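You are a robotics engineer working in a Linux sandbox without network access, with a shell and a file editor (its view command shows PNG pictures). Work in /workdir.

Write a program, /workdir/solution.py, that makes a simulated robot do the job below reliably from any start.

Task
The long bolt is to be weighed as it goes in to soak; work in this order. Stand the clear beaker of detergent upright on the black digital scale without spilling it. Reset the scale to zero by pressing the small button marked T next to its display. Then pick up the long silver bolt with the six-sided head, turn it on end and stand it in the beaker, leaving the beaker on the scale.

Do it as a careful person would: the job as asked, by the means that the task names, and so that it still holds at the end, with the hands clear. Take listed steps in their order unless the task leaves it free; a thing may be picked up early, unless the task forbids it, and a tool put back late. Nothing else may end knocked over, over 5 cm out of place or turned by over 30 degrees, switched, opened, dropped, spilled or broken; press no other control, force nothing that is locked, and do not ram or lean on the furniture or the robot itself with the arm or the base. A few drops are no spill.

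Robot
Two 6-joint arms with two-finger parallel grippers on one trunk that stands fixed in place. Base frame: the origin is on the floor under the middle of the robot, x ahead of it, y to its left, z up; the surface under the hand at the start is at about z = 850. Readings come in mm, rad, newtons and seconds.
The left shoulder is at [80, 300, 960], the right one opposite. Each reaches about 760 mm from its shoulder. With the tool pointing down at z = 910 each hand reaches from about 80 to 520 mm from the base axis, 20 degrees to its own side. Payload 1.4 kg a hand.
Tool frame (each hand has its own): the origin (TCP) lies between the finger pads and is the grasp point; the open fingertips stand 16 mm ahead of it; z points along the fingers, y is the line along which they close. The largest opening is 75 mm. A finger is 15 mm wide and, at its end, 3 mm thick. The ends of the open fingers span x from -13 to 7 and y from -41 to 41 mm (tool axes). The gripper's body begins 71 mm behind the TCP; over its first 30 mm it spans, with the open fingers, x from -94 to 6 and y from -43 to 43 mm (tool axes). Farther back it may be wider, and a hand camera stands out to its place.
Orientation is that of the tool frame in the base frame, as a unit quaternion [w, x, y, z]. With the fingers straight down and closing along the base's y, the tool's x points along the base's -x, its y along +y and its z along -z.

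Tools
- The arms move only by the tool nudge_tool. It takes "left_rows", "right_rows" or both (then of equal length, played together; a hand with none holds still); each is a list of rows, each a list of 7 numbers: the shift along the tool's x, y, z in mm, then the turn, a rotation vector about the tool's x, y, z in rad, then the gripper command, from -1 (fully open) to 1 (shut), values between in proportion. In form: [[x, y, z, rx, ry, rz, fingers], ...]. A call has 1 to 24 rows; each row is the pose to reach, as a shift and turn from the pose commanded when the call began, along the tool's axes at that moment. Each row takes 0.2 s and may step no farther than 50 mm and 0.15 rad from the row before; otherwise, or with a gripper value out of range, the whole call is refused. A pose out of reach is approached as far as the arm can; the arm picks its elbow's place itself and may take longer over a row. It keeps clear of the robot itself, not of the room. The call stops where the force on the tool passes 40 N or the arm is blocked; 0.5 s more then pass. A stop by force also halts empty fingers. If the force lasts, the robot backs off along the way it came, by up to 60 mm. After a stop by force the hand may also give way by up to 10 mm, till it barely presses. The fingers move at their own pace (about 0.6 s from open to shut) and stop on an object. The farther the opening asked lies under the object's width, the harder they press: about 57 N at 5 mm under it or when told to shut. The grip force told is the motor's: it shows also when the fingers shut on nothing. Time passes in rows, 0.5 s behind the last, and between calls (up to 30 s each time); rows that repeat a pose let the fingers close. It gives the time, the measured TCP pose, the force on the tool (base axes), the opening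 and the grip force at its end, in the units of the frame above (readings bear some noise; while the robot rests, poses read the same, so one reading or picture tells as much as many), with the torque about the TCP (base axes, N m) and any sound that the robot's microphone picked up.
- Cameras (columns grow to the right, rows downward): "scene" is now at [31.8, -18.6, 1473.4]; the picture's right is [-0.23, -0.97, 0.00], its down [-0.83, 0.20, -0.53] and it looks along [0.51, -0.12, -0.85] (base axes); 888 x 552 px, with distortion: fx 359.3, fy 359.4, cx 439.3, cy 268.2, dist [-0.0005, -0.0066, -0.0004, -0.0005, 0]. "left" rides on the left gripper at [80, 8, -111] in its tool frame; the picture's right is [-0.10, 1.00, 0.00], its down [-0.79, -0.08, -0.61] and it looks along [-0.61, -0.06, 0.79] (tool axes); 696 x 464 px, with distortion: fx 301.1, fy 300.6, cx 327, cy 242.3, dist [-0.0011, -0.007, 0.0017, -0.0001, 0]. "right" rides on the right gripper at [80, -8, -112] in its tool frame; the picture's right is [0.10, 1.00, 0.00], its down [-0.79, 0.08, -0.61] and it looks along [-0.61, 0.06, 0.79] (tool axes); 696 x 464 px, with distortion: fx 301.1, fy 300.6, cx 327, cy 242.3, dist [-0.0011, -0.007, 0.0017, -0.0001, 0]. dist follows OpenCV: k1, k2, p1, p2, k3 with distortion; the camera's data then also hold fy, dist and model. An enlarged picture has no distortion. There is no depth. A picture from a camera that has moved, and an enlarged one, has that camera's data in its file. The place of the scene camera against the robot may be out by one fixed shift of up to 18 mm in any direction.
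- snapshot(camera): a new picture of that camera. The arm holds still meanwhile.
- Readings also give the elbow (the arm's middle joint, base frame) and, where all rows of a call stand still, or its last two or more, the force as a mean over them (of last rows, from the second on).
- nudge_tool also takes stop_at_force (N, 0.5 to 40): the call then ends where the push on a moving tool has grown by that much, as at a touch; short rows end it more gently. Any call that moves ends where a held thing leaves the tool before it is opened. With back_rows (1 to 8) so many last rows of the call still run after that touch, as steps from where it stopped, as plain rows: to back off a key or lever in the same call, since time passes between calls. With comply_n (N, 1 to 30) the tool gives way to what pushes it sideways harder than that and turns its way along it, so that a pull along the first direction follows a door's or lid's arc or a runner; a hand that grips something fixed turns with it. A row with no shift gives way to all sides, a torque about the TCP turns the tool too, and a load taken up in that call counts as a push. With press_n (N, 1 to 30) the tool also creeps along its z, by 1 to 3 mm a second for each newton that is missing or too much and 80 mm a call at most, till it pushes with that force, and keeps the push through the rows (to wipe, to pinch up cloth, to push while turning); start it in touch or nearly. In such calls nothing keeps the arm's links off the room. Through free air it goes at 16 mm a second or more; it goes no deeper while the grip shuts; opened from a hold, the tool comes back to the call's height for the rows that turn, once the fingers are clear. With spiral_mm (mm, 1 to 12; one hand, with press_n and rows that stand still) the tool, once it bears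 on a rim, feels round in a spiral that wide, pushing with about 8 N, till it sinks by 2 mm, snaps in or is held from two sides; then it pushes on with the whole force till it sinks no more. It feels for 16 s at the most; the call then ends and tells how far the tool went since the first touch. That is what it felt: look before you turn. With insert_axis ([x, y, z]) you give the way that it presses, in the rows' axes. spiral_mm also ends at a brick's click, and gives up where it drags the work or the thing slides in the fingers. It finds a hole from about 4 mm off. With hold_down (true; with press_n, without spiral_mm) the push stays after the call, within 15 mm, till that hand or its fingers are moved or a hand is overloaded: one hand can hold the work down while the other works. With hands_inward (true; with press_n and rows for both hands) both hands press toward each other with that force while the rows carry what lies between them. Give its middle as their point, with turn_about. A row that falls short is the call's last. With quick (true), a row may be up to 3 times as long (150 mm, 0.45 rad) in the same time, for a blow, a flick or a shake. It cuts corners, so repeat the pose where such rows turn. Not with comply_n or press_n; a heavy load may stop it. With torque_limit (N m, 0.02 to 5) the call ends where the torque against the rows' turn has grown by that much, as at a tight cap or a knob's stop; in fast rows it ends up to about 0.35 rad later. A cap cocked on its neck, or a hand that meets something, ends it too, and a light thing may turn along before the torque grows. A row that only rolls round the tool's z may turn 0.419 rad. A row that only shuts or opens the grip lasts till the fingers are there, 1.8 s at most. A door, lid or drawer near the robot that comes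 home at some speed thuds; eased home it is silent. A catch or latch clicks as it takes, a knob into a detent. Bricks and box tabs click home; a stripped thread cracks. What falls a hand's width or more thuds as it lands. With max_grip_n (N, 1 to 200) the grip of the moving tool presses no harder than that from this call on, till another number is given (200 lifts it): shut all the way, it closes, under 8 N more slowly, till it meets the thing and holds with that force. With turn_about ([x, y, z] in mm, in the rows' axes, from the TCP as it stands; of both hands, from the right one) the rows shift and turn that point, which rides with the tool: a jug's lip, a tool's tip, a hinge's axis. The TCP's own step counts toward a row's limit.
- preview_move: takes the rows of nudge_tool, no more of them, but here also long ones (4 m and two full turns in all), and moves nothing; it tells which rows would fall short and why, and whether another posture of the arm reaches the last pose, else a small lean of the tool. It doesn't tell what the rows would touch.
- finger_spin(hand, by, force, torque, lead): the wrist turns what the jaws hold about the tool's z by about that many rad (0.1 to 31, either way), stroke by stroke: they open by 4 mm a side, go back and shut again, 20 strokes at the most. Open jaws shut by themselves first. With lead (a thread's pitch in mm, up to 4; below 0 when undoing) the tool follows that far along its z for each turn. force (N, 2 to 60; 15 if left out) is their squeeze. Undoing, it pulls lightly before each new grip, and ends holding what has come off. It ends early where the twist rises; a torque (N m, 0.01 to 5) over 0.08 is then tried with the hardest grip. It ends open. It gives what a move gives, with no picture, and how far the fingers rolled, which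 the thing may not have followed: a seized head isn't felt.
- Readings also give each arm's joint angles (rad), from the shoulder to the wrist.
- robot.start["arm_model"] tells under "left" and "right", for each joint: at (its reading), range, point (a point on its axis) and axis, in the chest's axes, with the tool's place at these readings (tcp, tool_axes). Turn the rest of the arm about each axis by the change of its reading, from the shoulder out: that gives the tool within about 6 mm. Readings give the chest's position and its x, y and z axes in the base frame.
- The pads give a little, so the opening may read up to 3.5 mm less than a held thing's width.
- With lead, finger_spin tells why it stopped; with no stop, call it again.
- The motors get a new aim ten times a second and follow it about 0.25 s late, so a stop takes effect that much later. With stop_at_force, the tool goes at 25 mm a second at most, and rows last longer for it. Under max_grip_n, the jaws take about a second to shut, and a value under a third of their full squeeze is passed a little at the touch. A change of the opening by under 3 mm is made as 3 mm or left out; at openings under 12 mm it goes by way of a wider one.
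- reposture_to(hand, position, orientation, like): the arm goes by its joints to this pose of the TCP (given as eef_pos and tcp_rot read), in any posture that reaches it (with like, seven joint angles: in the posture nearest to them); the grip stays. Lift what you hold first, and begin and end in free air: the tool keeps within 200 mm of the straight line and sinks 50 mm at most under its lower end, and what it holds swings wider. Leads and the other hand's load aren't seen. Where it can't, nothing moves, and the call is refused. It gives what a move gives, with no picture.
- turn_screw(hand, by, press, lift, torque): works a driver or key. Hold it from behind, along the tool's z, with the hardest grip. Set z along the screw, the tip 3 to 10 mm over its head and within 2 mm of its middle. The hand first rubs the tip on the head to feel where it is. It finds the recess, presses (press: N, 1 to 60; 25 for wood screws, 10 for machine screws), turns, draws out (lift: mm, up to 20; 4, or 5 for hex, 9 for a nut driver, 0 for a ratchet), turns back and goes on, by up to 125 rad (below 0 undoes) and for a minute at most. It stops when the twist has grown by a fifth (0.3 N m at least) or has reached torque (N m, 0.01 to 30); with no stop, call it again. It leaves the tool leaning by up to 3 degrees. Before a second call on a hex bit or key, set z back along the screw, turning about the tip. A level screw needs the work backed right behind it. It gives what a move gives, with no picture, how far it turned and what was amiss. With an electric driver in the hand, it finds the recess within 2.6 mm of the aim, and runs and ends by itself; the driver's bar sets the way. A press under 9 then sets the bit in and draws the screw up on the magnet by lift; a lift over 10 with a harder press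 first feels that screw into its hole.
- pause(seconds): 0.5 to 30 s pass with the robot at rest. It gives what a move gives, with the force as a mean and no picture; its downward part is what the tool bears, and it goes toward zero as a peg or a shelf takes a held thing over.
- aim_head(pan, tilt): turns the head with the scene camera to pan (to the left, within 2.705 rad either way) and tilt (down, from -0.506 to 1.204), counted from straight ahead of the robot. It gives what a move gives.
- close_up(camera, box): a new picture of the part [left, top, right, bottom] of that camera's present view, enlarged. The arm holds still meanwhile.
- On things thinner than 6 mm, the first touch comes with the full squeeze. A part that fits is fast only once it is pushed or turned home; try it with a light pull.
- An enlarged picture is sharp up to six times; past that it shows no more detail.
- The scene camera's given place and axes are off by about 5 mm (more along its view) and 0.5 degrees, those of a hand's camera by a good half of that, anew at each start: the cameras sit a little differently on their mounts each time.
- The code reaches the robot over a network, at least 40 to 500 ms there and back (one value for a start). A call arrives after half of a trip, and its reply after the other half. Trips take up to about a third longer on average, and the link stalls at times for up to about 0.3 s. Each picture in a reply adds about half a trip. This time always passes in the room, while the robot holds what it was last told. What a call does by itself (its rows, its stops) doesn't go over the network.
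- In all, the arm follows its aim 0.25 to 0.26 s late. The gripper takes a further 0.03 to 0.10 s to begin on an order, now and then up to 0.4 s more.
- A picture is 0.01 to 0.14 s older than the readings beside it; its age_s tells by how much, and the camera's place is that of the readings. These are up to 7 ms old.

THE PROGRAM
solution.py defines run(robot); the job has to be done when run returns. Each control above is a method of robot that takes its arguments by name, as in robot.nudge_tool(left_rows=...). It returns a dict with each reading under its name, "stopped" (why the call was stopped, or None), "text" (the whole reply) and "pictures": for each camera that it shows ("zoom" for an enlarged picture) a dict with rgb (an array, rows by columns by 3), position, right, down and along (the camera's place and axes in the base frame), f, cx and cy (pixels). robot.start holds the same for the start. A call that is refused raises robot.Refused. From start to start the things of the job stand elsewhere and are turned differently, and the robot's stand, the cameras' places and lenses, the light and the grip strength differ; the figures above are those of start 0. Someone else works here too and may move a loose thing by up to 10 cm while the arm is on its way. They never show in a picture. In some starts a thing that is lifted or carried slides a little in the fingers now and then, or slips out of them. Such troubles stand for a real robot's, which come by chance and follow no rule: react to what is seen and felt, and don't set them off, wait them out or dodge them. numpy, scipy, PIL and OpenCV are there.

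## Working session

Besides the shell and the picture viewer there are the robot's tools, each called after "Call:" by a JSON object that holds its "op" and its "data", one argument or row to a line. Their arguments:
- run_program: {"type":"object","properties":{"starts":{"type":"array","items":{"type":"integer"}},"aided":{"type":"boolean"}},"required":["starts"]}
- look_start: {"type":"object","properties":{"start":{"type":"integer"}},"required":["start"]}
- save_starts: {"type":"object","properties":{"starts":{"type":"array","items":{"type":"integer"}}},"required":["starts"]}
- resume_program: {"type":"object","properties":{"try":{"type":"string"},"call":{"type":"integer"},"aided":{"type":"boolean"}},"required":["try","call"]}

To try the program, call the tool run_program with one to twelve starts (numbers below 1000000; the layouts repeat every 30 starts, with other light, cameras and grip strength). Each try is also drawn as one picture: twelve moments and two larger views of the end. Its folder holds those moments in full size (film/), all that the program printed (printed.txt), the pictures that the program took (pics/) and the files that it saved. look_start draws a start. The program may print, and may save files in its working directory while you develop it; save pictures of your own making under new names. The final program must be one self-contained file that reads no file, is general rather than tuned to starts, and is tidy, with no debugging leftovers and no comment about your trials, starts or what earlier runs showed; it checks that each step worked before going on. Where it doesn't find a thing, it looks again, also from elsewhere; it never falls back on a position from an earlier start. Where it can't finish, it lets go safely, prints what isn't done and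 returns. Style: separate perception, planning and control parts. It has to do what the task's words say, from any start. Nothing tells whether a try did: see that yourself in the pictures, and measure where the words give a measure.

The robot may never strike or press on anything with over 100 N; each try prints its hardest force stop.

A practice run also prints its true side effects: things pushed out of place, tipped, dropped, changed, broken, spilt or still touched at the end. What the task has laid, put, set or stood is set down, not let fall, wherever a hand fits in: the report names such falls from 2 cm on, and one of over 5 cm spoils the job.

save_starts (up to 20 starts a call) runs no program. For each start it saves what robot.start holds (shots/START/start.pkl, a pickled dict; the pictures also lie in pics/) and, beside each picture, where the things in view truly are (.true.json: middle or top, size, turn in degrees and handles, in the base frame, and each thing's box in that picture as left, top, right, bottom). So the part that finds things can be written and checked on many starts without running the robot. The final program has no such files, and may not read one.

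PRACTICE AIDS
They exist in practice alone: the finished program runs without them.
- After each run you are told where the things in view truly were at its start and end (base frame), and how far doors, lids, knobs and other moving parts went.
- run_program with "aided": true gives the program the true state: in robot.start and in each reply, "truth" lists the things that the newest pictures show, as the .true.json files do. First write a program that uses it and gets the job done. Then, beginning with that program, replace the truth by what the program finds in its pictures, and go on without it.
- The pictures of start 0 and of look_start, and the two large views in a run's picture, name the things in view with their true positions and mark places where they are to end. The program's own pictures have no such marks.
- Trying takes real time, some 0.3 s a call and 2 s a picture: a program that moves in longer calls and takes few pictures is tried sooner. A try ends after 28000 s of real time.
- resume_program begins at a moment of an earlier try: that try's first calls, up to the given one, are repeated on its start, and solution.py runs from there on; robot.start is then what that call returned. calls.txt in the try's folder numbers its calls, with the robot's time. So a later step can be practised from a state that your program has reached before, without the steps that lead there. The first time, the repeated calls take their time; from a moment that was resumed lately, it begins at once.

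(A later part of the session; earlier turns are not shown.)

Call:
{"op": "run_program", "data": {
  "starts": [1,2,7,13,19,21],
  "aided": true
}}

```text
start 1: the program ran to its end; ended at 44 s after 39 calls; force stops 0; side effects: none; picture: runs/006_start1/film.png
truly, at the start (base frame, mm): cup of bath detergent middle [527.0, 228.0, 897.0], turned 176.0 degrees; small digital scale pan top [678.0, -30.0, 868.0], turned -90.0 degrees; small digital scale tare button middle [574.0, -85.0, 869.0], slid to -0.0 (shut 0.0, open 2.0); long hex bolt middle [412.0, -204.0, 856.0], turned -163.0 degrees; face gear middle [505.0, -360.0, 857.0], turned -90.0 degrees; motor end shield middle [625.0, -400.0, 860.0], turned -90.0 degrees; scorched armature middle [420.0, -550.0, 871.0], turned -90.0 degrees; new armature middle [495.0, -550.0, 871.0], turned -90.0 degrees; grease brush middle [345.0, -570.0, 858.0], turned -90.0 degrees; crank gear in the case middle [664.0, 406.0, 917.0], turned to -0.0 degrees (shut 0.0, open 360.0); small digital scale middle [660.0, -30.0, 859.0], turned -90.0 degrees; fuse test key middle [621.0, -606.0, 880.0], slid to -0.0 (shut 0.0, open 2.0); hammer gear case middle [720.0, 306.0, 894.0], turned -67.0 degrees; press ram middle [790.0, -320.0, 1042.0], slid to 0.0 (shut 0.0, open 32.0); hammer plug middle [637.0, 566.0, 866.0], turned -60.0 degrees; armature tester switch middle [729.0, -594.0, 885.0], turned to -9.0 degrees (shut -9.0, open 9.0)
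truly, at the end (base frame, mm): cup of bath detergent middle [527.0, 228.0, 897.0], turned 176.0 degrees; small digital scale pan top [678.0, -30.0, 868.0], turned -90.0 degrees; small digital scale tare button middle [574.0, -85.0, 869.0], slid to -0.0 (shut 0.0, open 2.0); long hex bolt middle [412.0, -204.0, 856.0], turned -163.0 degrees; face gear middle [505.0, -360.0, 857.0], turned -90.0 degrees; ball bearing started in its seat middle [625.0, -400.0, 872.0], slid to 0.0 (shut 0.0, open 6.0); motor end shield middle [625.0, -400.0, 860.0], turned -90.0 degrees; small digital scale middle [660.0, -30.0, 859.0], turned -90.0 degrees; new armature middle [495.0, -550.0, 871.0], turned -90.0 degrees; crank gear in the case middle [664.0, 406.0, 917.0], turned to -0.0 degrees (shut 0.0, open 360.0); grease brush middle [345.0, -570.0, 858.0], turned -90.0 degrees; press ram middle [790.0, -320.0, 1042.0], slid to 0.0 (shut 0.0, open 32.0); hammer plug middle [637.0, 566.0, 866.0], turned -60.0 degrees; hammer gear case middle [720.0, 306.0, 894.0], turned -67.0 degrees
truly, parts that move: small digital scale tare button slides from 0 (shut) to 2 (open) mm: -0 at the start, -0 to -0 on the way, -0 at the end; crank gear in the case turns from 0 (shut) to 360 (open) degrees: -0 at the start, -0 to -0 on the way, -0 at the end; fuse test key slides from 0 (shut) to 2 (open) mm: -0 at the start, -0 to -0 on the way, -0 at the end; press ram slides from 0 (shut) to 32 (open) mm: 0 at the start, 0 to 0 on the way, 0 at the end; armature tester switch turns from -9 (shut) to 9 (open) degrees: -9 at the start, -9 to -9 on the way, -9 at the end; hammer armature turns from 0 (shut) to 360 (open) degrees: -0 at the start, -0 to -0 on the way, -0 at the end; ball bearing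 started in its seat slides from 0 (shut) to 6 (open) mm: 0 at the start, 0 to 0 on the way, 0 at the end; press lever turns from 0 (shut) to 140 (open) degrees: -0 at the start, -0 to -0 on the way, -0 at the end
   #3 3.1 l 6r [303.8 298.4 979.9] F [-3.4 -0.3 -3.5] w 75.0 0.0  
   #4 5.3 l 8r [ 448.4  232.5 1007. ] F [-8.8  1.9 -4.7] w 75.0 0.1  
   #5 6.2 l 1r [ 451.7  229.3 1002.3] F [-7.5  2.4 -3.4] w 75.0 0.0  
LEVEL (array([-0.9, -2. ,  1.1]), -0.3195768593216526)
   #7 10.0 l 14r [ 382.3  414.7 1148.1] F [ 3.3 -0.6  4.5] w 75.0 0.0  
MOUNT [-8.2 -1.5  4.4]
   #9 12.2 r 7r [ 397.  -300.2  981. ] F [ 1.9  0.  -1. ] w 75.0 0.0  
   #10 14.2 r 7r [ 450.8 -230.3 1006.6] F [4.5 0.  4. ] w 75.0 0.1  
   #11 15.0 r 1r [ 450.2 -230.2 1001.3] F [2.3 0.2 2. ] w 75.0 0.0  
LEVEL (array([-1.4,  0.6,  0.1]), 0.9904464209781598)
   #13 18.8 r 14r [ 380.6 -413.6 1148.8] F [ 3.  -2.7  3.2] w 75.0 0.1  
MOUNT [-3.9  0.8  3.5]
   #20 22.6 l 11r [428.  245.5 986.5] F [-4.9  1.5 -1.9] w 75.0 0.1  
   #22 24.7 l 7r [468.8 236.  923. ] F [-1.8  0.3  3.1] w 75.0 0.0  
   #23 25.5 l 1r [467.9 237.1 919.7] F [-0.2  0.3  3.8] w 75.0 0.0  
   #25 27.3 l 5r [439.8 241.2 917.4] F [ 3.1  0.4 -1.1] w 75.0 0.1  
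   #26 30.3 l 12r [ 380.6  416.4 1144.8] F [ 2.7 -1.7 -0.6] w 75.0 0.0  
   #27 33.7 r 14r [576.  -87.  991.2] F [4.8 2.2 1.4] w 0.0 34.9  
   #28 34.7 r 2r [576.2 -86.5 944.3] F [-12.8  -5.   -3.5] w 0.0 34.9  
   #29 35.5 r 1r [574.4 -86.2 936.2] F [-12.6  -5.   -3.2] w 0.0 34.7  
   #31 37.1 r 4r [572.7 -85.2 894.6] F [5.6 1.  1.5] w 0.0 34.8  
   #32 37.9 r 1r [572.7 -85.6 892.4] F [9.4 3.2 0.8] w 0.0 34.8  
   #33 38.7 r 1r [573.1 -85.9 897.9] F [ 4.4  1.6 -0.8] w 0.0 35.0  
   #34 39.5 r 1r [575.1 -84.5 903.6] F [6.5 1.7 1.3] w 0.0 34.5  
   #35 40.2 r 1r [573.6 -85.3 903.3] F [-3.  -2.4 -2.4] w 0.0 34.5  
   #36 41.0 r 1r [573.7 -85.1 903.3] F [-2.2 -1.2 -0.6] w 0.0 34.6  
   #38 44.2 r 12r [ 411.5 -201.4  939.5] F [-2.8 -0.7 -0.9] w 74.4 0.1

start 2: the program ran to its end; ended at 49 s after 39 calls; force stops 0; side effects: none; picture: runs/006_start2/film.png
truly, at the start (base frame, mm): cup of bath detergent middle [531.0, 222.0, 897.0], turned 86.0 degrees; small digital scale pan top [678.0, -30.0, 868.0], turned -90.0 degrees; small digital scale tare button middle [574.0, -85.0, 869.0], slid to -0.0 (shut 0.0, open 2.0); long hex bolt middle [478.0, -194.0, 856.0], turned 156.0 degrees; face gear middle [505.0, -360.0, 857.0], turned -90.0 degrees; motor end shield middle [625.0, -400.0, 860.0], turned -90.0 degrees; scorched armature middle [420.0, -550.0, 871.0], turned -90.0 degrees; new armature middle [495.0, -550.0, 871.0], turned -90.0 degrees; grease brush middle [345.0, -570.0, 858.0], turned -90.0 degrees; hammer gear case middle [720.0, 306.0, 894.0], turned -67.0 degrees; hammer plug middle [637.0, 566.0, 866.0], turned -60.0 degrees; small digital scale middle [660.0, -30.0, 859.0], turned -90.0 degrees; fuse test key middle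 [621.0, -606.0, 880.0], slid to -0.0 (shut 0.0, open 2.0); hammer armature middle [746.0, 459.0, 893.0], turned to -0.0 degrees (shut 0.0, open 360.0); press ram middle [790.0, -320.0, 1042.0], slid to 0.0 (shut 0.0, open 32.0); armature tester switch middle [729.0, -594.0, 885.0], turned to -9.0 degrees (shut -9.0, open 9.0)
truly, at the end (base frame, mm): cup of bath detergent middle [531.0, 222.0, 897.0], turned 86.0 degrees; small digital scale pan top [678.0, -30.0, 868.0], turned -90.0 degrees; small digital scale tare button middle [574.0, -85.0, 869.0], slid to -0.0 (shut 0.0, open 2.0); long hex bolt middle [478.0, -194.0, 856.0], turned 156.0 degrees; face gear middle [505.0, -360.0, 857.0], turned -90.0 degrees; small digital scale middle [660.0, -30.0, 859.0], turned -90.0 degrees; ball bearing started in its seat middle [625.0, -400.0, 872.0], slid to 0.0 (shut 0.0, open 6.0); motor end shield middle [625.0, -400.0, 860.0], turned -90.0 degrees; crank gear in the case middle [664.0, 406.0, 917.0], turned to -0.0 degrees (shut 0.0, open 360.0); scorched armature middle [420.0, -550.0, 871.0], turned -90.0 degrees; new armature middle [495.0, -550.0, 871.0], turned -90.0 degrees; press ram middle [790.0, -320.0, 1042.0], slid to 0.0 (shut 0.0, open 32.0); hammer plug middle [637.0, 566.0, 866.0], turned -60.0 degrees; hammer gear case middle [720.0, 306.0, 894.0], turned -67.0 degrees; grease brush middle [345.0, -570.0, 858.0], turned -90.0 degrees; hammer armature middle [746.0, 459.0, 893.0], turned to -0.0 degrees (shut 0.0, open 360.0)
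truly, parts that move: small digital scale tare button slides from 0 (shut) to 2 (open) mm: -0 at the start, -0 to -0 on the way, -0 at the end; fuse test key slides from 0 (shut) to 2 (open) mm: -0 at the start, -0 to -0 on the way, -0 at the end; hammer armature turns from 0 (shut) to 360 (open) degrees: -0 at the start, -0 to -0 on the way, -0 at the end; press ram slides from 0 (shut) to 32 (open) mm: 0 at the start, 0 to 0 on the way, 0 at the end; armature tester switch turns from -9 (shut) to 9 (open) degrees: -9 at the start, -9 to -9 on the way, -9 at the end; ball bearing started in its seat slides from 0 (shut) to 6 (open) mm: 0 at the start, 0 to 0 on the way, 0 at the end; crank gear in the case turns from 0 (shut) to 360 (open) degrees: -0 at the start, -0 to -0 on the way, -0 at the end; press lever turns from 0 (shut) to 140 (open) degrees: -0 at the start, -0 to -0 on the way, -0 at the end
   #3 3.5 l 6r [399.7 296.4 978.2] F [ 0.6  0.  -2.4] w 75.0 0.2  
   #4 5.3 l 6r [ 449.2  233.5 1007.3] F [1.6 0.1 1.3] w 75.0 0.1  
   #5 6.2 l 1r [ 449.9  228.7 1002. ] F [ 3.5 -0.2  0.6] w 75.0 0.0  
LEVEL (array([ 3.2,  1.3, -2.7]), -2.6030691073651115)
   #7 10.2 l 14r [ 385.   414.1 1149.7] F [1.7 1.1 3.4] w 75.0 0.1  
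   #8 11.1 l 1r [ 378.   416.8 1149.6] F [ 2.5 -0.5  2.4] w 75.0 0.0  
MOUNT [-4.9  3.4  4.6]
   #10 13.5 r 7r [ 400.1 -296.   982.2] F [-4.1 -0.2 -1.9] w 75.0 0.1  
   #11 15.6 r 7r [ 448.3 -231.6 1005.7] F [ 2.6 -1.4  2.5] w 75.0 0.1  
   #12 16.4 r 1r [ 449.3 -229.9 1001.1] F [ 2.  -1.6  0.9] w 75.0 0.1  
LEVEL (array([ 0.4,  0.8, -1.3]), -0.30761148247889153)
   #14 20.4 r 14r [ 381.5 -414.5 1148.8] F [2.5 1.2 2.2] w 75.0 0.1  
MOUNT [-5.8  0.2  2.7]
   #21 25.0 l 11r [431.1 241.2 988.5] F [-0.5  0.   0.5] w 75.0 0.0  
   #23 27.3 l 7r [474.3 229.3 922.1] F [0.1 0.4 4.6] w 75.0 0.1  
   #24 28.2 l 1r [472.7 230.9 918.5] F [-0.8  0.1  4.5] w 75.0 0.0  
   #26 29.9 l 4r [442.  235.7 913.1] F [ 3.9 -0.4 -0.2] w 75.0 0.1  
   #27 33.0 l 12r [ 379.2  416.1 1145.2] F [ 0.3 -1.7 -3.9] w 75.0 0.1  
   #28 36.5 r 14r [577.4 -86.5 988.2] F [-10.9  -4.3  -4.8] w 0.0 37.3  
   #29 37.6 r 2r [575.7 -86.5 942. ] F [5.1 2.2 2.3] w 0.0 37.1  
   #30 38.6 r 1r [574.5 -86.1 935. ] F [-9.7 -4.6 -3.1] w 0.0 37.3  
   #32 40.3 r 4r [571.5 -86.3 893. ] F [7.6 3.1 1.1] w 0.0 37.1  
   #33 41.2 r 1r [573.3 -85.8 894.4] F [11.9  5.2  1.7] w 0.0 37.7  
   #34 42.0 r 1r [575.1 -85.7 900.6] F [12.2  5.1  0.6] w 0.0 37.5  
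   #36 45.8 r 14r [ 458.7 -179.   955.9] F [ 0.4 -0.5  1.8] w 75.0 0.0  
   #37 46.7 r 1r [ 458.4 -179.5  942.7] F [-4.6 -0.5 -0.4] w 75.0 0.0  
   #38 48.2 r 4r [ 457.2 -185.9  931.7] F [-4.6 -0.3  0.5] w 75.0 0.1

start 7: the program ran to its end; ended at 47 s after 37 calls; force stops 0; side effects: none; picture: runs/006_start7/film.png
truly, at the start (base frame, mm): cup of bath detergent middle [461.0, 230.0, 897.0], turned -113.0 degrees; small digital scale pan top [678.0, -30.0, 868.0], turned -90.0 degrees; small digital scale tare button middle [574.0, -85.0, 869.0], slid to -0.0 (shut 0.0, open 2.0); long hex bolt middle [527.0, -153.0, 856.0], turned 178.0 degrees; face gear middle [505.0, -360.0, 857.0], turned -90.0 degrees; ball bearing started in its seat middle [625.0, -400.0, 872.0], slid to 0.0 (shut 0.0, open 6.0); scorched armature middle [420.0, -550.0, 871.0], turned -90.0 degrees; motor end shield middle [625.0, -400.0, 860.0], turned -90.0 degrees; new armature middle [495.0, -550.0, 871.0], turned -90.0 degrees; grease brush middle [345.0, -570.0, 858.0], turned -90.0 degrees; crank gear in the case middle [664.0, 406.0, 917.0], turned to -0.0 degrees (shut 0.0, open 360.0); fuse test key middle [621.0, -606.0, 880.0], slid to -0.0 (shut 0.0, open 2.0); small digital scale middle [660.0, -30.0, 859.0], turned -90.0 degrees; hammer gear case middle [720.0, 306.0, 894.0], turned -67.0 degrees; hammer plug middle [637.0, 566.0, 866.0], turned -60.0 degrees; press ram middle [790.0, -320.0, 1042.0], slid to 0.0 (shut 0.0, open 32.0)
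truly, at the end (base frame, mm): cup of bath detergent middle [461.0, 230.0, 897.0], turned -113.0 degrees; small digital scale pan top [678.0, -30.0, 868.0], turned -90.0 degrees; small digital scale tare button middle [574.0, -85.0, 869.0], slid to -0.0 (shut 0.0, open 2.0); long hex bolt middle [527.0, -153.0, 856.0], turned 178.0 degrees; small digital scale middle [660.0, -30.0, 859.0], turned -90.0 degrees; face gear middle [505.0, -360.0, 857.0], turned -90.0 degrees; ball bearing started in its seat middle [625.0, -400.0, 872.0], slid to 0.0 (shut 0.0, open 6.0); motor end shield middle [625.0, -400.0, 860.0], turned -90.0 degrees; press ram middle [790.0, -320.0, 1042.0], slid to 0.0 (shut 0.0, open 32.0); crank gear in the case middle [664.0, 406.0, 917.0], turned to -0.0 degrees (shut 0.0, open 360.0); hammer plug middle [637.0, 566.0, 866.0], turned -60.0 degrees; new armature middle [495.0, -550.0, 871.0], turned -90.0 degrees; hammer gear case middle [720.0, 306.0, 894.0], turned -67.0 degrees; scorched armature middle [420.0, -550.0, 871.0], turned -90.0 degrees; hammer armature middle [746.0, 459.0, 893.0], turned to -0.0 degrees (shut 0.0, open 360.0)
truly, parts that move: small digital scale tare button slides from 0 (shut) to 2 (open) mm: -0 at the start, -0 to -0 on the way, -0 at the end; ball bearing started in its seat slides from 0 (shut) to 6 (open) mm: 0 at the start, 0 to 0 on the way, 0 at the end; crank gear in the case turns from 0 (shut) to 360 (open) degrees: -0 at the start, -0 to -0 on the way, -0 at the end; fuse test key slides from 0 (shut) to 2 (open) mm: -0 at the start, -0 to -0 on the way, -0 at the end; press ram slides from 0 (shut) to 32 (open) mm: 0 at the start, 0 to 0 on the way, 0 at the end; hammer armature turns from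 0 (shut) to 360 (open) degrees: -0 at the start, -0 to -0 on the way, -0 at the end; press lever turns from 0 (shut) to 140 (open) degrees: -0 at the start, -0 to -0 on the way, -0 at the end; bit case lid turns from 0 (shut) to 170 (open) degrees: -0 at the start, -0 to -0 on the way, -0 at the end
   #3 3.7 l 7r [306.9 302.6 980.3] F [-1.3  0.2 -2.1] w 75.0 0.0  
   #4 6.0 l 8r [ 446.4  232.9 1008.2] F [-6.2  1.6 -3.4] w 75.0 0.1  
   #5 6.8 l 1r [450.3 230.2 999.8] F [-4.5  1.7 -2.8] w 75.0 0.1  
LEVEL (array([-1.1,  1.4,  3.2]), -0.1744437419419851)
   #7 10.8 l 14r [ 381.5  412.9 1147.5] F [2.1 2.  4.3] w 75.0 0.0  
MOUNT [-5.2 -1.4  2.5]
   #9 13.1 r 7r [ 396.1 -302.2  979.8] F [-1.8 -0.5 -3. ] w 75.0 0.0  
   #10 15.2 r 7r [ 450.2 -233.8 1006.2] F [ 1.3 -0.7  1.4] w 75.0 0.1  
   #11 16.0 r 1r [ 450.2 -228.7 1004.5] F [2.1 1.4 3.4] w 75.0 0.0  
LEVEL (array([ 2.7, -1.2, -0.9]), -0.6260851048226616)
   #13 19.9 r 14r [ 382.  -413.  1147.1] F [1.1 0.8 2. ] w 75.0 0.0  
MOUNT [-4.6 -0.   4.2]
   #20 24.1 l 11r [362.7 248.3 982.9] F [-5.3 -0.4 -3.5] w 75.0 0.1  
   #22 26.4 l 7r [403.3 239.9 923.9] F [-0.5 -0.2  3.5] w 75.0 0.0  
   #23 27.2 l 1r [402.3 240.2 918.9] F [-0.1 -1.3  2.7] w 75.0 0.0  
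   #25 28.9 l 4r [375.  247.4 920.6] F [ 3.  -1.9  0. ] w 75.0 0.0  
   #26 32.4 l 14r [ 378.8  415.7 1146.9] F [-0.5 -2.6 -2.5] w 75.0 0.0  
   #27 36.0 r 14r [576.3 -89.8 988.7] F [8.6 2.4 4.6] w 0.0 39.7  
   #28 37.0 r 2r [576.  -89.6 945.4] F [-5.4 -2.8 -1.2] w 0.0 40.0  
   #29 38.5 r 4r [574.7 -84.7 933.1] F [-1.  -0.8  0.1] w 0.0 40.0  
   #31 40.2 r 4r [572.3 -84.1 891.5] F [5.9 2.4 0.6] w 0.0 39.8  
   #32 41.2 r 1r [573.1 -84.7 896. ] F [12.4  5.3  0.7] w 0.0 40.4  
   #33 42.0 r 1r [573.9 -84.9 900.1] F [5.2 2.4 0.3] w 0.0 39.8  
   #35 45.3 r 12r [ 506.6 -148.7  945.4] F [4.1 1.  2. ] w 74.8 0.0  
   #36 46.7 r 4r [ 505.5 -152.7  931.9] F [-4.6 -0.7 -1.1] w 74.8 0.0

start 13: the program ran to its end; ended at 66 s after 40 calls; force stops 0; side effects: none; picture: runs/006_start13/film.png
truly, at the start (base frame, mm): cup of bath detergent middle [508.0, 208.0, 897.0], turned -72.0 degrees; small digital scale pan top [778.0, -30.0, 868.0], turned -90.0 degrees; small digital scale tare button middle [674.0, -85.0, 869.0], slid to -0.0 (shut 0.0, open 2.0); long hex bolt middle [468.0, -219.0, 856.0], turned 96.0 degrees; face gear middle [605.0, -360.0, 857.0], turned -90.0 degrees; scorched armature middle [520.0, -550.0, 871.0], turned -90.0 degrees; grease brush middle [445.0, -570.0, 858.0], turned -90.0 degrees; new armature middle [595.0, -550.0, 871.0], turned -90.0 degrees; ball bearing started in its seat middle [725.0, -400.0, 872.0], slid to 0.0 (shut 0.0, open 6.0); motor end shield middle [725.0, -400.0, 860.0], turned -90.0 degrees; fuse test key middle [721.0, -606.0, 880.0], slid to -0.0 (shut 0.0, open 2.0)
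truly, at the end (base frame, mm): cup of bath detergent middle [508.0, 208.0, 897.0], turned -72.0 degrees; small digital scale pan top [778.0, -30.0, 868.0], turned -90.0 degrees; small digital scale tare button middle [674.0, -85.0, 869.0], slid to -0.0 (shut 0.0, open 2.0); long hex bolt middle [468.0, -219.0, 856.0], turned 96.0 degrees; face gear middle [605.0, -360.0, 857.0], turned -90.0 degrees; ball bearing started in its seat middle [725.0, -400.0, 872.0], slid to 0.0 (shut 0.0, open 6.0); motor end shield middle [725.0, -400.0, 860.0], turned -90.0 degrees; scorched armature middle [520.0, -550.0, 871.0], turned -90.0 degrees; new armature middle [595.0, -550.0, 871.0], turned -90.0 degrees; grease brush middle [445.0, -570.0, 858.0], turned -90.0 degrees; small digital scale middle [760.0, -30.0, 859.0], turned -90.0 degrees; press ram middle [890.0, -320.0, 1042.0], slid to 0.0 (shut 0.0, open 32.0)
truly, parts that move: small digital scale tare button slides from 0 (shut) to 2 (open) mm: -0 at the start, -0 to -0 on the way, -0 at the end; ball bearing started in its seat slides from 0 (shut) to 6 (open) mm: 0 at the start, 0 to 0 on the way, 0 at the end; fuse test key slides from 0 (shut) to 2 (open) mm: -0 at the start, -0 to -0 on the way, -0 at the end; crank gear in the case turns from 0 (shut) to 360 (open) degrees: -0 at the start, -0 to -0 on the way, -0 at the end; press ram slides from 0 (shut) to 32 (open) mm: 0 at the start, 0 to 0 on the way, 0 at the end; press lever turns from 0 (shut) to 140 (open) degrees: -0 at the start, -0 to -0 on the way, -0 at the end; bit case lid turns from 0 (shut) to 170 (open) degrees: -0 at the start, -0 to -0 on the way, -0 at the end
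   #3 4.2 l 6r [302.8 300.6 981.7] F [-2.6 -0.3 -1.7] w 75.1 0.1  
   #4 6.8 l 8r [ 448.5  230.1 1005.6] F [ 0.1  0.2 -0.9] w 75.1 0.1  
LEVEL (array([-0.1, -5.3, -3.5]), 0.4590854312900026)
   #6 11.3 l 13r [ 380.   417.4 1147.7] F [3.2 0.1 2.5] w 75.1 0.0  
MOUNT [-1.2 -1.9 -1. ]
   #8 14.4 r 7r [ 396.2 -302.2  982.2] F [3.4 0.1 0.7] w 75.1 0.0  
   #9 16.9 r 7r [ 451.1 -231.9 1006. ] F [ 2.4 -0.6  2.3] w 75.1 0.1  
   #10 18.2 r 1r [ 449.4 -229.6 1000.1] F [-1.1 -0.7  0.2] w 75.1 0.2  
LEVEL (array([-1.9, -1.7, -2.7]), -4.516033787758662)
   #12 22.8 r 14r [ 382.  -412.5 1149.4] F [2.9 0.9 3.3] w 75.1 0.1  
MOUNT [-4.5  1.7  7.3]
   #19 30.3 l 12r [408.3 225.7 989.8] F [-2.   0.9 -1. ] w 75.1 0.1  
   #21 33.4 l 7r [452.2 219.3 922.6] F [ 0.5 -1.1  2.6] w 75.1 0.3  
   #22 34.6 l 1r [449.4 220.2 918.5] F [ 1.6 -0.2  2.9] w 75.1 0.1  
   #24 37.0 l 4r [422.3 225.3 918.2] F [ 3.4 -0.4 -0.3] w 75.1 0.1  
   #25 40.6 l 13r [ 377.8  418.3 1146.3] F [-1.6 -2.  -4.1] w 75.1 0.1  
   #26 44.4 r 14r [ 671.4 -101.2 1026.9] F [-14.2  -5.1  -4.4] w 0.0 36.4  
   #27 46.0 r 3r [676.6 -89.2 941.5] F [-2.1 -0.9  0.3] w 0.0 36.5  
   #28 47.2 r 1r [674.7 -86.9 936.9] F [2.1 0.4 1.9] w 0.0 36.4  
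   #30 49.8 r 4r [670.9 -84.4 886.3] F [15.   4.7  1.1] w 0.0 36.3  
   #31 51.6 r 4r [671.9 -83.4 893.4] F [10.1  3.7 -1.9] w 0.0 35.9  
   #32 52.8 r 1r [674.2 -84.7 903.2] F [ 5.5  2.  -1.2] w 0.0 36.2  
   #33 54.0 r 1r [674.2 -84.8 903. ] F [ 3.5  1.4 -1.2] w 0.0 36.0  
   #34 55.2 r 1r [674.4 -85.  903.1] F [6.4 2.1 1.3] w 0.0 36.2  
   #35 56.4 r 1r [673.9 -84.2 902.6] F [8.4 2.8 0.8] w 0.0 36.2  
   #37 60.9 r 14r [ 562.3 -187.9 1005.7] F [8.  1.  2.5] w 75.1 0.0  
   #38 64.0 r 11r [ 471.2 -237.9  942.5] F [-5.2  0.9 -0.2] w 75.1 0.0  
   #39 65.1 r 1r [ 470.9 -238.8  932.9] F [ 4.  -0.8  1.6] w 75.1 0.1

start 19: the program ran to its end; ended at 40 s after 34 calls; force stops 0; side effects: none; picture: runs/006_start19/film.png
truly, at the start (base frame, mm): cup of bath detergent middle [462.0, 175.0, 897.0], turned -74.0 degrees; small digital scale pan top [678.0, -30.0, 868.0], turned -90.0 degrees; small digital scale tare button middle [574.0, -85.0, 869.0], slid to -0.0 (shut 0.0, open 2.0); long hex bolt middle [426.0, -123.0, 856.0], turned -171.0 degrees; face gear middle [505.0, -360.0, 857.0], turned -90.0 degrees; motor end shield middle [625.0, -400.0, 860.0], turned -90.0 degrees; scorched armature middle [420.0, -550.0, 871.0], turned -90.0 degrees; new armature middle [495.0, -550.0, 871.0], turned -90.0 degrees; grease brush middle [345.0, -570.0, 858.0], turned -90.0 degrees; hammer gear case middle [720.0, 306.0, 894.0], turned -67.0 degrees; hammer plug middle [637.0, 566.0, 866.0], turned -60.0 degrees; small digital scale middle [660.0, -30.0, 859.0], turned -90.0 degrees; fuse test key middle [621.0, -606.0, 880.0], slid to -0.0 (shut 0.0, open 2.0); hammer armature middle [746.0, 459.0, 893.0], turned to -0.0 degrees (shut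 0.0, open 360.0); press ram middle [790.0, -320.0, 1042.0], slid to 0.0 (shut 0.0, open 32.0); armature tester switch middle [729.0, -594.0, 885.0], turned to -9.0 degrees (shut -9.0, open 9.0)
truly, at the end (base frame, mm): cup of bath detergent middle [462.0, 175.0, 897.0], turned -74.0 degrees; small digital scale pan top [678.0, -30.0, 868.0], turned -90.0 degrees; small digital scale tare button middle [574.0, -85.0, 869.0], slid to -0.0 (shut 0.0, open 2.0); long hex bolt middle [426.0, -123.0, 856.0], turned -171.0 degrees; face gear middle [505.0, -360.0, 857.0], turned -90.0 degrees; small digital scale middle [660.0, -30.0, 859.0], turned -90.0 degrees; crank gear in the case middle [664.0, 406.0, 917.0], turned to -0.0 degrees (shut 0.0, open 360.0); ball bearing started in its seat middle [625.0, -400.0, 872.0], slid to 0.0 (shut 0.0, open 6.0); motor end shield middle [625.0, -400.0, 860.0], turned -90.0 degrees; hammer plug middle [637.0, 566.0, 866.0], turned -60.0 degrees; hammer gear case middle [720.0, 306.0, 894.0], turned -67.0 degrees; press ram middle [790.0, -320.0, 1042.0], slid to 0.0 (shut 0.0, open 32.0); hammer armature middle [746.0, 459.0, 893.0], turned to -0.0 degrees (shut 0.0, open 360.0); scorched armature middle [420.0, -550.0, 871.0], turned -90.0 degrees; new armature middle [495.0, -550.0, 871.0], turned -90.0 degrees
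truly, parts that move: small digital scale tare button slides from 0 (shut) to 2 (open) mm: -0 at the start, -0 to -0 on the way, -0 at the end; fuse test key slides from 0 (shut) to 2 (open) mm: -0 at the start, -0 to -0 on the way, -0 at the end; hammer armature turns from 0 (shut) to 360 (open) degrees: -0 at the start, -0 to -0 on the way, -0 at the end; press ram slides from 0 (shut) to 32 (open) mm: 0 at the start, 0 to 0 on the way, 0 at the end; armature tester switch turns from -9 (shut) to 9 (open) degrees: -9 at the start, -9 to -9 on the way, -9 at the end; ball bearing started in its seat slides from 0 (shut) to 6 (open) mm: 0 at the start, 0 to 0 on the way, 0 at the end; crank gear in the case turns from 0 (shut) to 360 (open) degrees: -0 at the start, -0 to -0 on the way, -0 at the end; press lever turns from 0 (shut) to 140 (open) degrees: -0 at the start, -0 to -0 on the way, -0 at the end
   #3 3.1 l 6r [397.7 297.5 982.4] F [-2.9 -0.3 -2.8] w 74.9 0.0  
   #4 5.1 l 7r [ 449.7  229.8 1002.5] F [-1.4  1.2  0.8] w 74.9 0.1  
LEVEL (array([ 2.3,  2.5, -3.2]), 5.360232644187344)
   #6 8.8 l 14r [ 381.2  415.  1148.8] F [ 2.9 -1.1  1.7] w 74.9 0.1  
MOUNT [-4.3 -1.  -1.3]
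   #8 10.9 r 7r [ 397.8 -295.5  982.1] F [-7.   0.  -3.8] w 74.9 0.0  
   #9 12.8 r 6r [ 451.2 -232.5 1002.4] F [2.5 0.2 0.6] w 74.9 0.1  
LEVEL (array([ 1. ,  1.2, -3.6]), 0.8823299234326525)
   #11 16.5 r 14r [ 379.9 -415.7 1151.4] F [ 2.8 -1.1  3.1] w 74.9 0.0  
MOUNT [-1.5  4.3  2.5]
   #18 20.2 l 12r [367.4 207.8 985.2] F [-2.5  0.9 -3. ] w 74.9 0.0  
   #20 22.3 l 7r [404.9 190.7 925.4] F [1.6 0.9 2. ] w 74.9 0.2  
   #21 23.1 l 1r [404.4 191.9 919.4] F [-1.3 -0.6  1.3] w 74.9 0.1  
   #23 24.8 l 4r [376.5 201.8 917.9] F [ 4.  -1.  -1.2] w 74.9 0.1  
   #24 28.1 l 14r [ 381.2  401.1 1144.7] F [-1.5 -1.7 -3.2] w 74.9 0.1  
   #25 28.9 l 1r [ 379.7  415.4 1146.1] F [-1.3 -2.6 -3. ] w 74.9 0.0  
   #26 32.3 r 14r [574.6 -87.8 993.3] F [-11.2  -5.   -6. ] w 0.0 39.1  
   #27 33.3 r 2r [574.5 -87.2 941.3] F [1.7 0.8 0.7] w 0.0 39.4  
   #29 34.8 r 4r [576.  -85.3 904. ] F [7.4 2.9 2. ] w 0.0 39.2  
   #30 35.6 r 1r [573.7 -85.8 898.5] F [-11.7  -4.5  -2.4] w 0.0 39.1  
   #31 36.4 r 1r [574.1 -85.1 899.6] F [-11.6  -5.6  -2.5] w 0.0 39.5  
   #33 39.5 r 12r [ 424.9 -119.9  937. ] F [-0.2 -1.4 -1.1] w 74.9 0.2

start 21: the program ran to its end; ended at 48 s after 39 calls; force stops 0; side effects: none; picture: runs/006_start21/film.png
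truly, at the start (base frame, mm): cup of bath detergent middle [589.0, 208.0, 897.0], turned 177.0 degrees; small digital scale pan top [728.0, -30.0, 868.0], turned -90.0 degrees; small digital scale tare button middle [624.0, -85.0, 869.0], slid to -0.0 (shut 0.0, open 2.0); long hex bolt middle [564.0, -255.0, 856.0], turned 159.0 degrees; face gear middle [555.0, -360.0, 857.0], turned -90.0 degrees; scorched armature middle [470.0, -550.0, 871.0], turned -90.0 degrees; grease brush middle [395.0, -570.0, 858.0], turned -90.0 degrees; new armature middle [545.0, -550.0, 871.0], turned -90.0 degrees; motor end shield middle [675.0, -400.0, 860.0], turned -90.0 degrees; crank gear in the case middle [714.0, 406.0, 917.0], turned to -0.0 degrees (shut 0.0, open 360.0); hammer gear case middle [770.0, 306.0, 894.0], turned -67.0 degrees; hammer plug middle [687.0, 566.0, 866.0], turned -60.0 degrees; fuse test key middle [671.0, -606.0, 880.0], slid to -0.0 (shut 0.0, open 2.0); small digital scale middle [710.0, -30.0, 859.0], turned -90.0 degrees; hammer armature middle [796.0, 459.0, 893.0], turned to -0.0 degrees (shut 0.0, open 360.0)
truly, at the end (base frame, mm): cup of bath detergent middle [589.0, 208.0, 897.0], turned 177.0 degrees; small digital scale pan top [728.0, -30.0, 868.0], turned -90.0 degrees; small digital scale tare button middle [624.0, -85.0, 869.0], slid to -0.0 (shut 0.0, open 2.0); long hex bolt middle [564.0, -255.0, 856.0], turned 159.0 degrees; face gear middle [555.0, -360.0, 857.0], turned -90.0 degrees; ball bearing started in its seat middle [675.0, -400.0, 872.0], slid to 0.0 (shut 0.0, open 6.0); motor end shield middle [675.0, -400.0, 860.0], turned -90.0 degrees; small digital scale middle [710.0, -30.0, 859.0], turned -90.0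 degrees; new armature middle [545.0, -550.0, 871.0], turned -90.0 degrees; scorched armature middle [470.0, -550.0, 871.0], turned -90.0 degrees; press ram middle [840.0, -320.0, 1042.0], slid to 0.0 (shut 0.0, open 32.0); grease brush middle [395.0, -570.0, 858.0], turned -90.0 degrees; fuse test key middle [671.0, -606.0, 880.0], slid to -0.0 (shut 0.0, open 2.0); crank gear in the case middle [714.0, 406.0, 917.0], turned to -0.0 degrees (shut 0.0, open 360.0); hammer plug middle [687.0, 566.0, 866.0], turned -60.0 degrees
truly, parts that move: small digital scale tare button slides from 0 (shut) to 2 (open) mm: -0 at the start, -0 to -0 on the way, -0 at the end; crank gear in the case turns from 0 (shut) to 360 (open) degrees: -0 at the start, -0 to -0 on the way, -0 at the end; fuse test key slides from 0 (shut) to 2 (open) mm: -0 at the start, -0 to -0 on the way, -0 at the end; hammer armature turns from 0 (shut) to 360 (open) degrees: -0 at the start, -0 to -0 on the way, -0 at the end; ball bearing started in its seat slides from 0 (shut) to 6 (open) mm: 0 at the start, 0 to 0 on the way, 0 at the end; press ram slides from 0 (shut) to 32 (open) mm: 0 at the start, 0 to 0 on the way, 0 at the end; press lever turns from 0 (shut) to 140 (open) degrees: -0 at the start, -0 to -0 on the way, -0 at the end; bit case lid turns from 0 (shut) to 170 (open) degrees: -0 at the start, -0 to -0 on the way, -0 at the end
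   #3 3.4 l 6r [397.4 300.5 980.9] F [-2.   1.4 -0.9] w 75.0 0.1  
   #4 5.5 l 7r [ 449.8  231.7 1006. ] F [ 3.4 -0.3  2.2] w 75.0 0.1  
   #5 6.4 l 1r [ 449.2  229.5 1003.1] F [-0.7  0.3  1.5] w 75.0 0.1  
LEVEL (array([-2.6,  0.6,  6.3]), -0.4482683396706371)
   #7 10.3 l 14r [ 381.7  414.7 1146.4] F [1.  0.1 0.8] w 75.0 0.0  
MOUNT [-0.2  2.4  2.5]
   #9 12.6 r 7r [ 396.4 -304.2  979.8] F [-6.   0.4 -4.2] w 75.0 0.0  
   #10 14.7 r 7r [ 450.3 -230.  1007.8] F [2.9 0.5 2.1] w 75.0 0.0  
   #11 15.6 r 1r [ 449.8 -230.9 1003.4] F [2.8 1.3 2.6] w 75.0 0.1  
LEVEL (array([-0.6, -0.3, -0.2]), -1.3226989500321176)
   #13 19.4 r 14r [ 382.5 -413.  1145.7] F [1.2 2.4 3.3] w 75.0 0.0  
   #14 20.3 r 1r [ 379.6 -418.1 1148. ] F [2.4 1.  1.8] w 75.0 0.1  
MOUNT [-5.6 -1.8  4.4]
   #21 24.6 l 11r [492.1 228.7 986.8] F [-2.8  2.1 -0.7] w 75.0 0.1  
   #23 27.0 l 7r [530.4 217.7 921.5] F [ 1.5 -0.3  2.5] w 75.0 0.0  
   #25 28.6 l 4r [500.9 223.2 913.8] F [ 2.9  0.5 -1.2] w 75.0 0.0  
   #26 31.9 l 13r [ 377.   417.2 1146.8] F [ 1.5 -2.5 -4. ] w 75.0 0.0  
   #27 35.4 r 14r [625.1 -86.9 997.9] F [-3.2 -1.9 -1.2] w 0.0 42.1  
   #28 36.5 r 2r [627.1 -86.  947.1] F [8.1 3.  3.1] w 0.0 42.8  
   #29 38.0 r 4r [624.1 -86.3 936.8] F [-3.3 -2.   0.1] w 0.0 42.1  
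   #31 39.7 r 4r [622.8 -85.6 898.7] F [9.2 3.2 2.3] w 0.0 42.1  
   #32 40.5 r 1r [623.  -85.5 891.6] F [5.1 2.2 0.8] w 0.0 42.0  
   #33 41.4 r 1r [623.8 -85.1 896.6] F [ 0.   1.3 -2.2] w 0.0 42.3  
   #34 42.2 r 1r [624.6 -84.5 899.2] F [10.8  4.1 -0.2] w 0.0 41.8  
   #36 45.9 r 14r [ 545.2 -244.5  958.9] F [4.5 1.2 0.7] w 75.0 0.0  
   #37 46.7 r 1r [ 545.1 -244.5  948.2] F [2.3 0.  2.5] w 75.0 0.0  
   #38 48.2 r 4r [ 544.2 -246.7  934.1] F [0.1 0.4 2.2] w 75.0 0.0
```

```bash
cd /workdir; ls; ls src dev runs; wc -l src/*; cat src/a_head.py
```

```text
dev
pics
runs
shots
solution.py
src
start0
view
dev:
base.py
err.py
hook.py
kin.py
lat.py
lat2.py
mont.py
t.py
tab.py
tp.py
x1.py
x2.py
x3.py

runs:
003_start0
004_start0
005_start0
006_start1
006_start13
006_start19
006_start2
006_start21
006_start7

src:
a_head.py
b_percept.py
c_kin.py
e_arm.py
  114 src/a_head.py
  411 src/b_percept.py
  110 src/c_kin.py
  134 src/e_arm.py
  769 total
"""Stand the beaker on the scale, tare the scale, then stand the long bolt in the beaker.

Lengths are in mm and angles in rad, in the robot's base frame unless said otherwise.
Parts: geometry, perception (pictures to places), planning (places to poses), control (arms,
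cameras and the steps of the job).
"""
import itertools
from dataclasses import dataclass, replace

import cv2
import numpy as np
from scipy import ndimage
from scipy.optimize import least_squares
from scipy.spatial.transform import Rotation

# The bench and its studded mat.
BENCH = 850.0
WORK_AREA = (230.0, 900.0, -470.0, 480.0)       # x from, x to, y from, y to
STUD_PITCH = np.array([26.7, 27.0])
STUD_RADIUS = 10.1

# The beaker.
BEAKER_HEIGHT = 95.0
BEAKER_RADIUS = 34.0
BEAKER_FLOOR = 3.0
LIQUID_RADIUS = 33.5
LIQUID_SPAN = (1.5, 19.0)                       # above the beaker's foot

# The scale.
SCALE_HEIGHT = 18.0
DISPLAY_SIZE = np.array([60.0, 22.0])
BUTTON_ASIDE = 55.0                             # from the display's middle
BUTTON_RISE = 3.0
PAN_BEHIND = 104.0                              # from the display's middle
PAN_HALF = np.array([70.0, 73.0])               # depth, width

# The bolt.
BOLT_LENGTH = 124.0
BOLT_RADIUS = 4.0
BOLT_AXIS_HEIGHT = 5.0

# The hand, in the tool frame.
FINGER_CORNERS = np.array([[5.0, 0.0, 16.0], [-4.0, 0.0, 16.0]])
FINGER_APEX = np.array([4.0, 38.8, 15.0])       # of the open finger, as the hand camera sees it
CAMERA_CORNERS = np.array([[101.0, 0.0, -133.0], [90.0, 0.0, -103.0]])
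FULL_OPENING = 75.0

UP = np.array([0.0, 0.0, 1.0])


# ---------------------------------------------------------------------------------------------
# Geometry
# ---------------------------------------------------------------------------------------------

def norm(v):
    return float(np.linalg.norm(v))


def unit(v):
    return np.asarray(v, float) / norm(v)


def level(v):
    """The horizontal part of a vector."""
    return np.array([v[0], v[1], 0.0])


def at_height(point, z):
    return np.array([point[0], point[1], z])


def heading(angle):
    return np.array([np.cos(angle), np.sin(angle), 0.0])


def bearing(v):
    return float(np.arctan2(v[1], v[0]))


def wrap(angle):
    return (angle + np.pi) % (2 * np.pi) - np.pi


def turn(rotation_vector):
    return Rotation.from_rotvec(rotation_vector).as_matrix()


def rotvec(matrix):
    return Rotation.from_matrix(matrix).as_rotvec()


def attitude(yaw, pitch):
    """Tool axes with the fingers closing horizontally, raised by pitch from straight down."""
    return turn([0, 0, yaw]) @ turn([0, np.pi - pitch, 0])


@dataclass
class Pose:
    pos: np.ndarray
    rot: np.ndarray

    def shifted(self, shift):
        return Pose(self.pos + shift, self.rot)

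    def to_base(self, points):
        return self.pos + np.asarray(points) @ self.rot.T

    def to_local(self, points):
        return (np.asarray(points) - self.pos) @ self.rot

    def toward(self, other, share):
        swing = turn(share * rotvec(other.rot @ self.rot.T))
        return Pose(self.pos + share * (other.pos - self.pos), swing @ self.rot)
```

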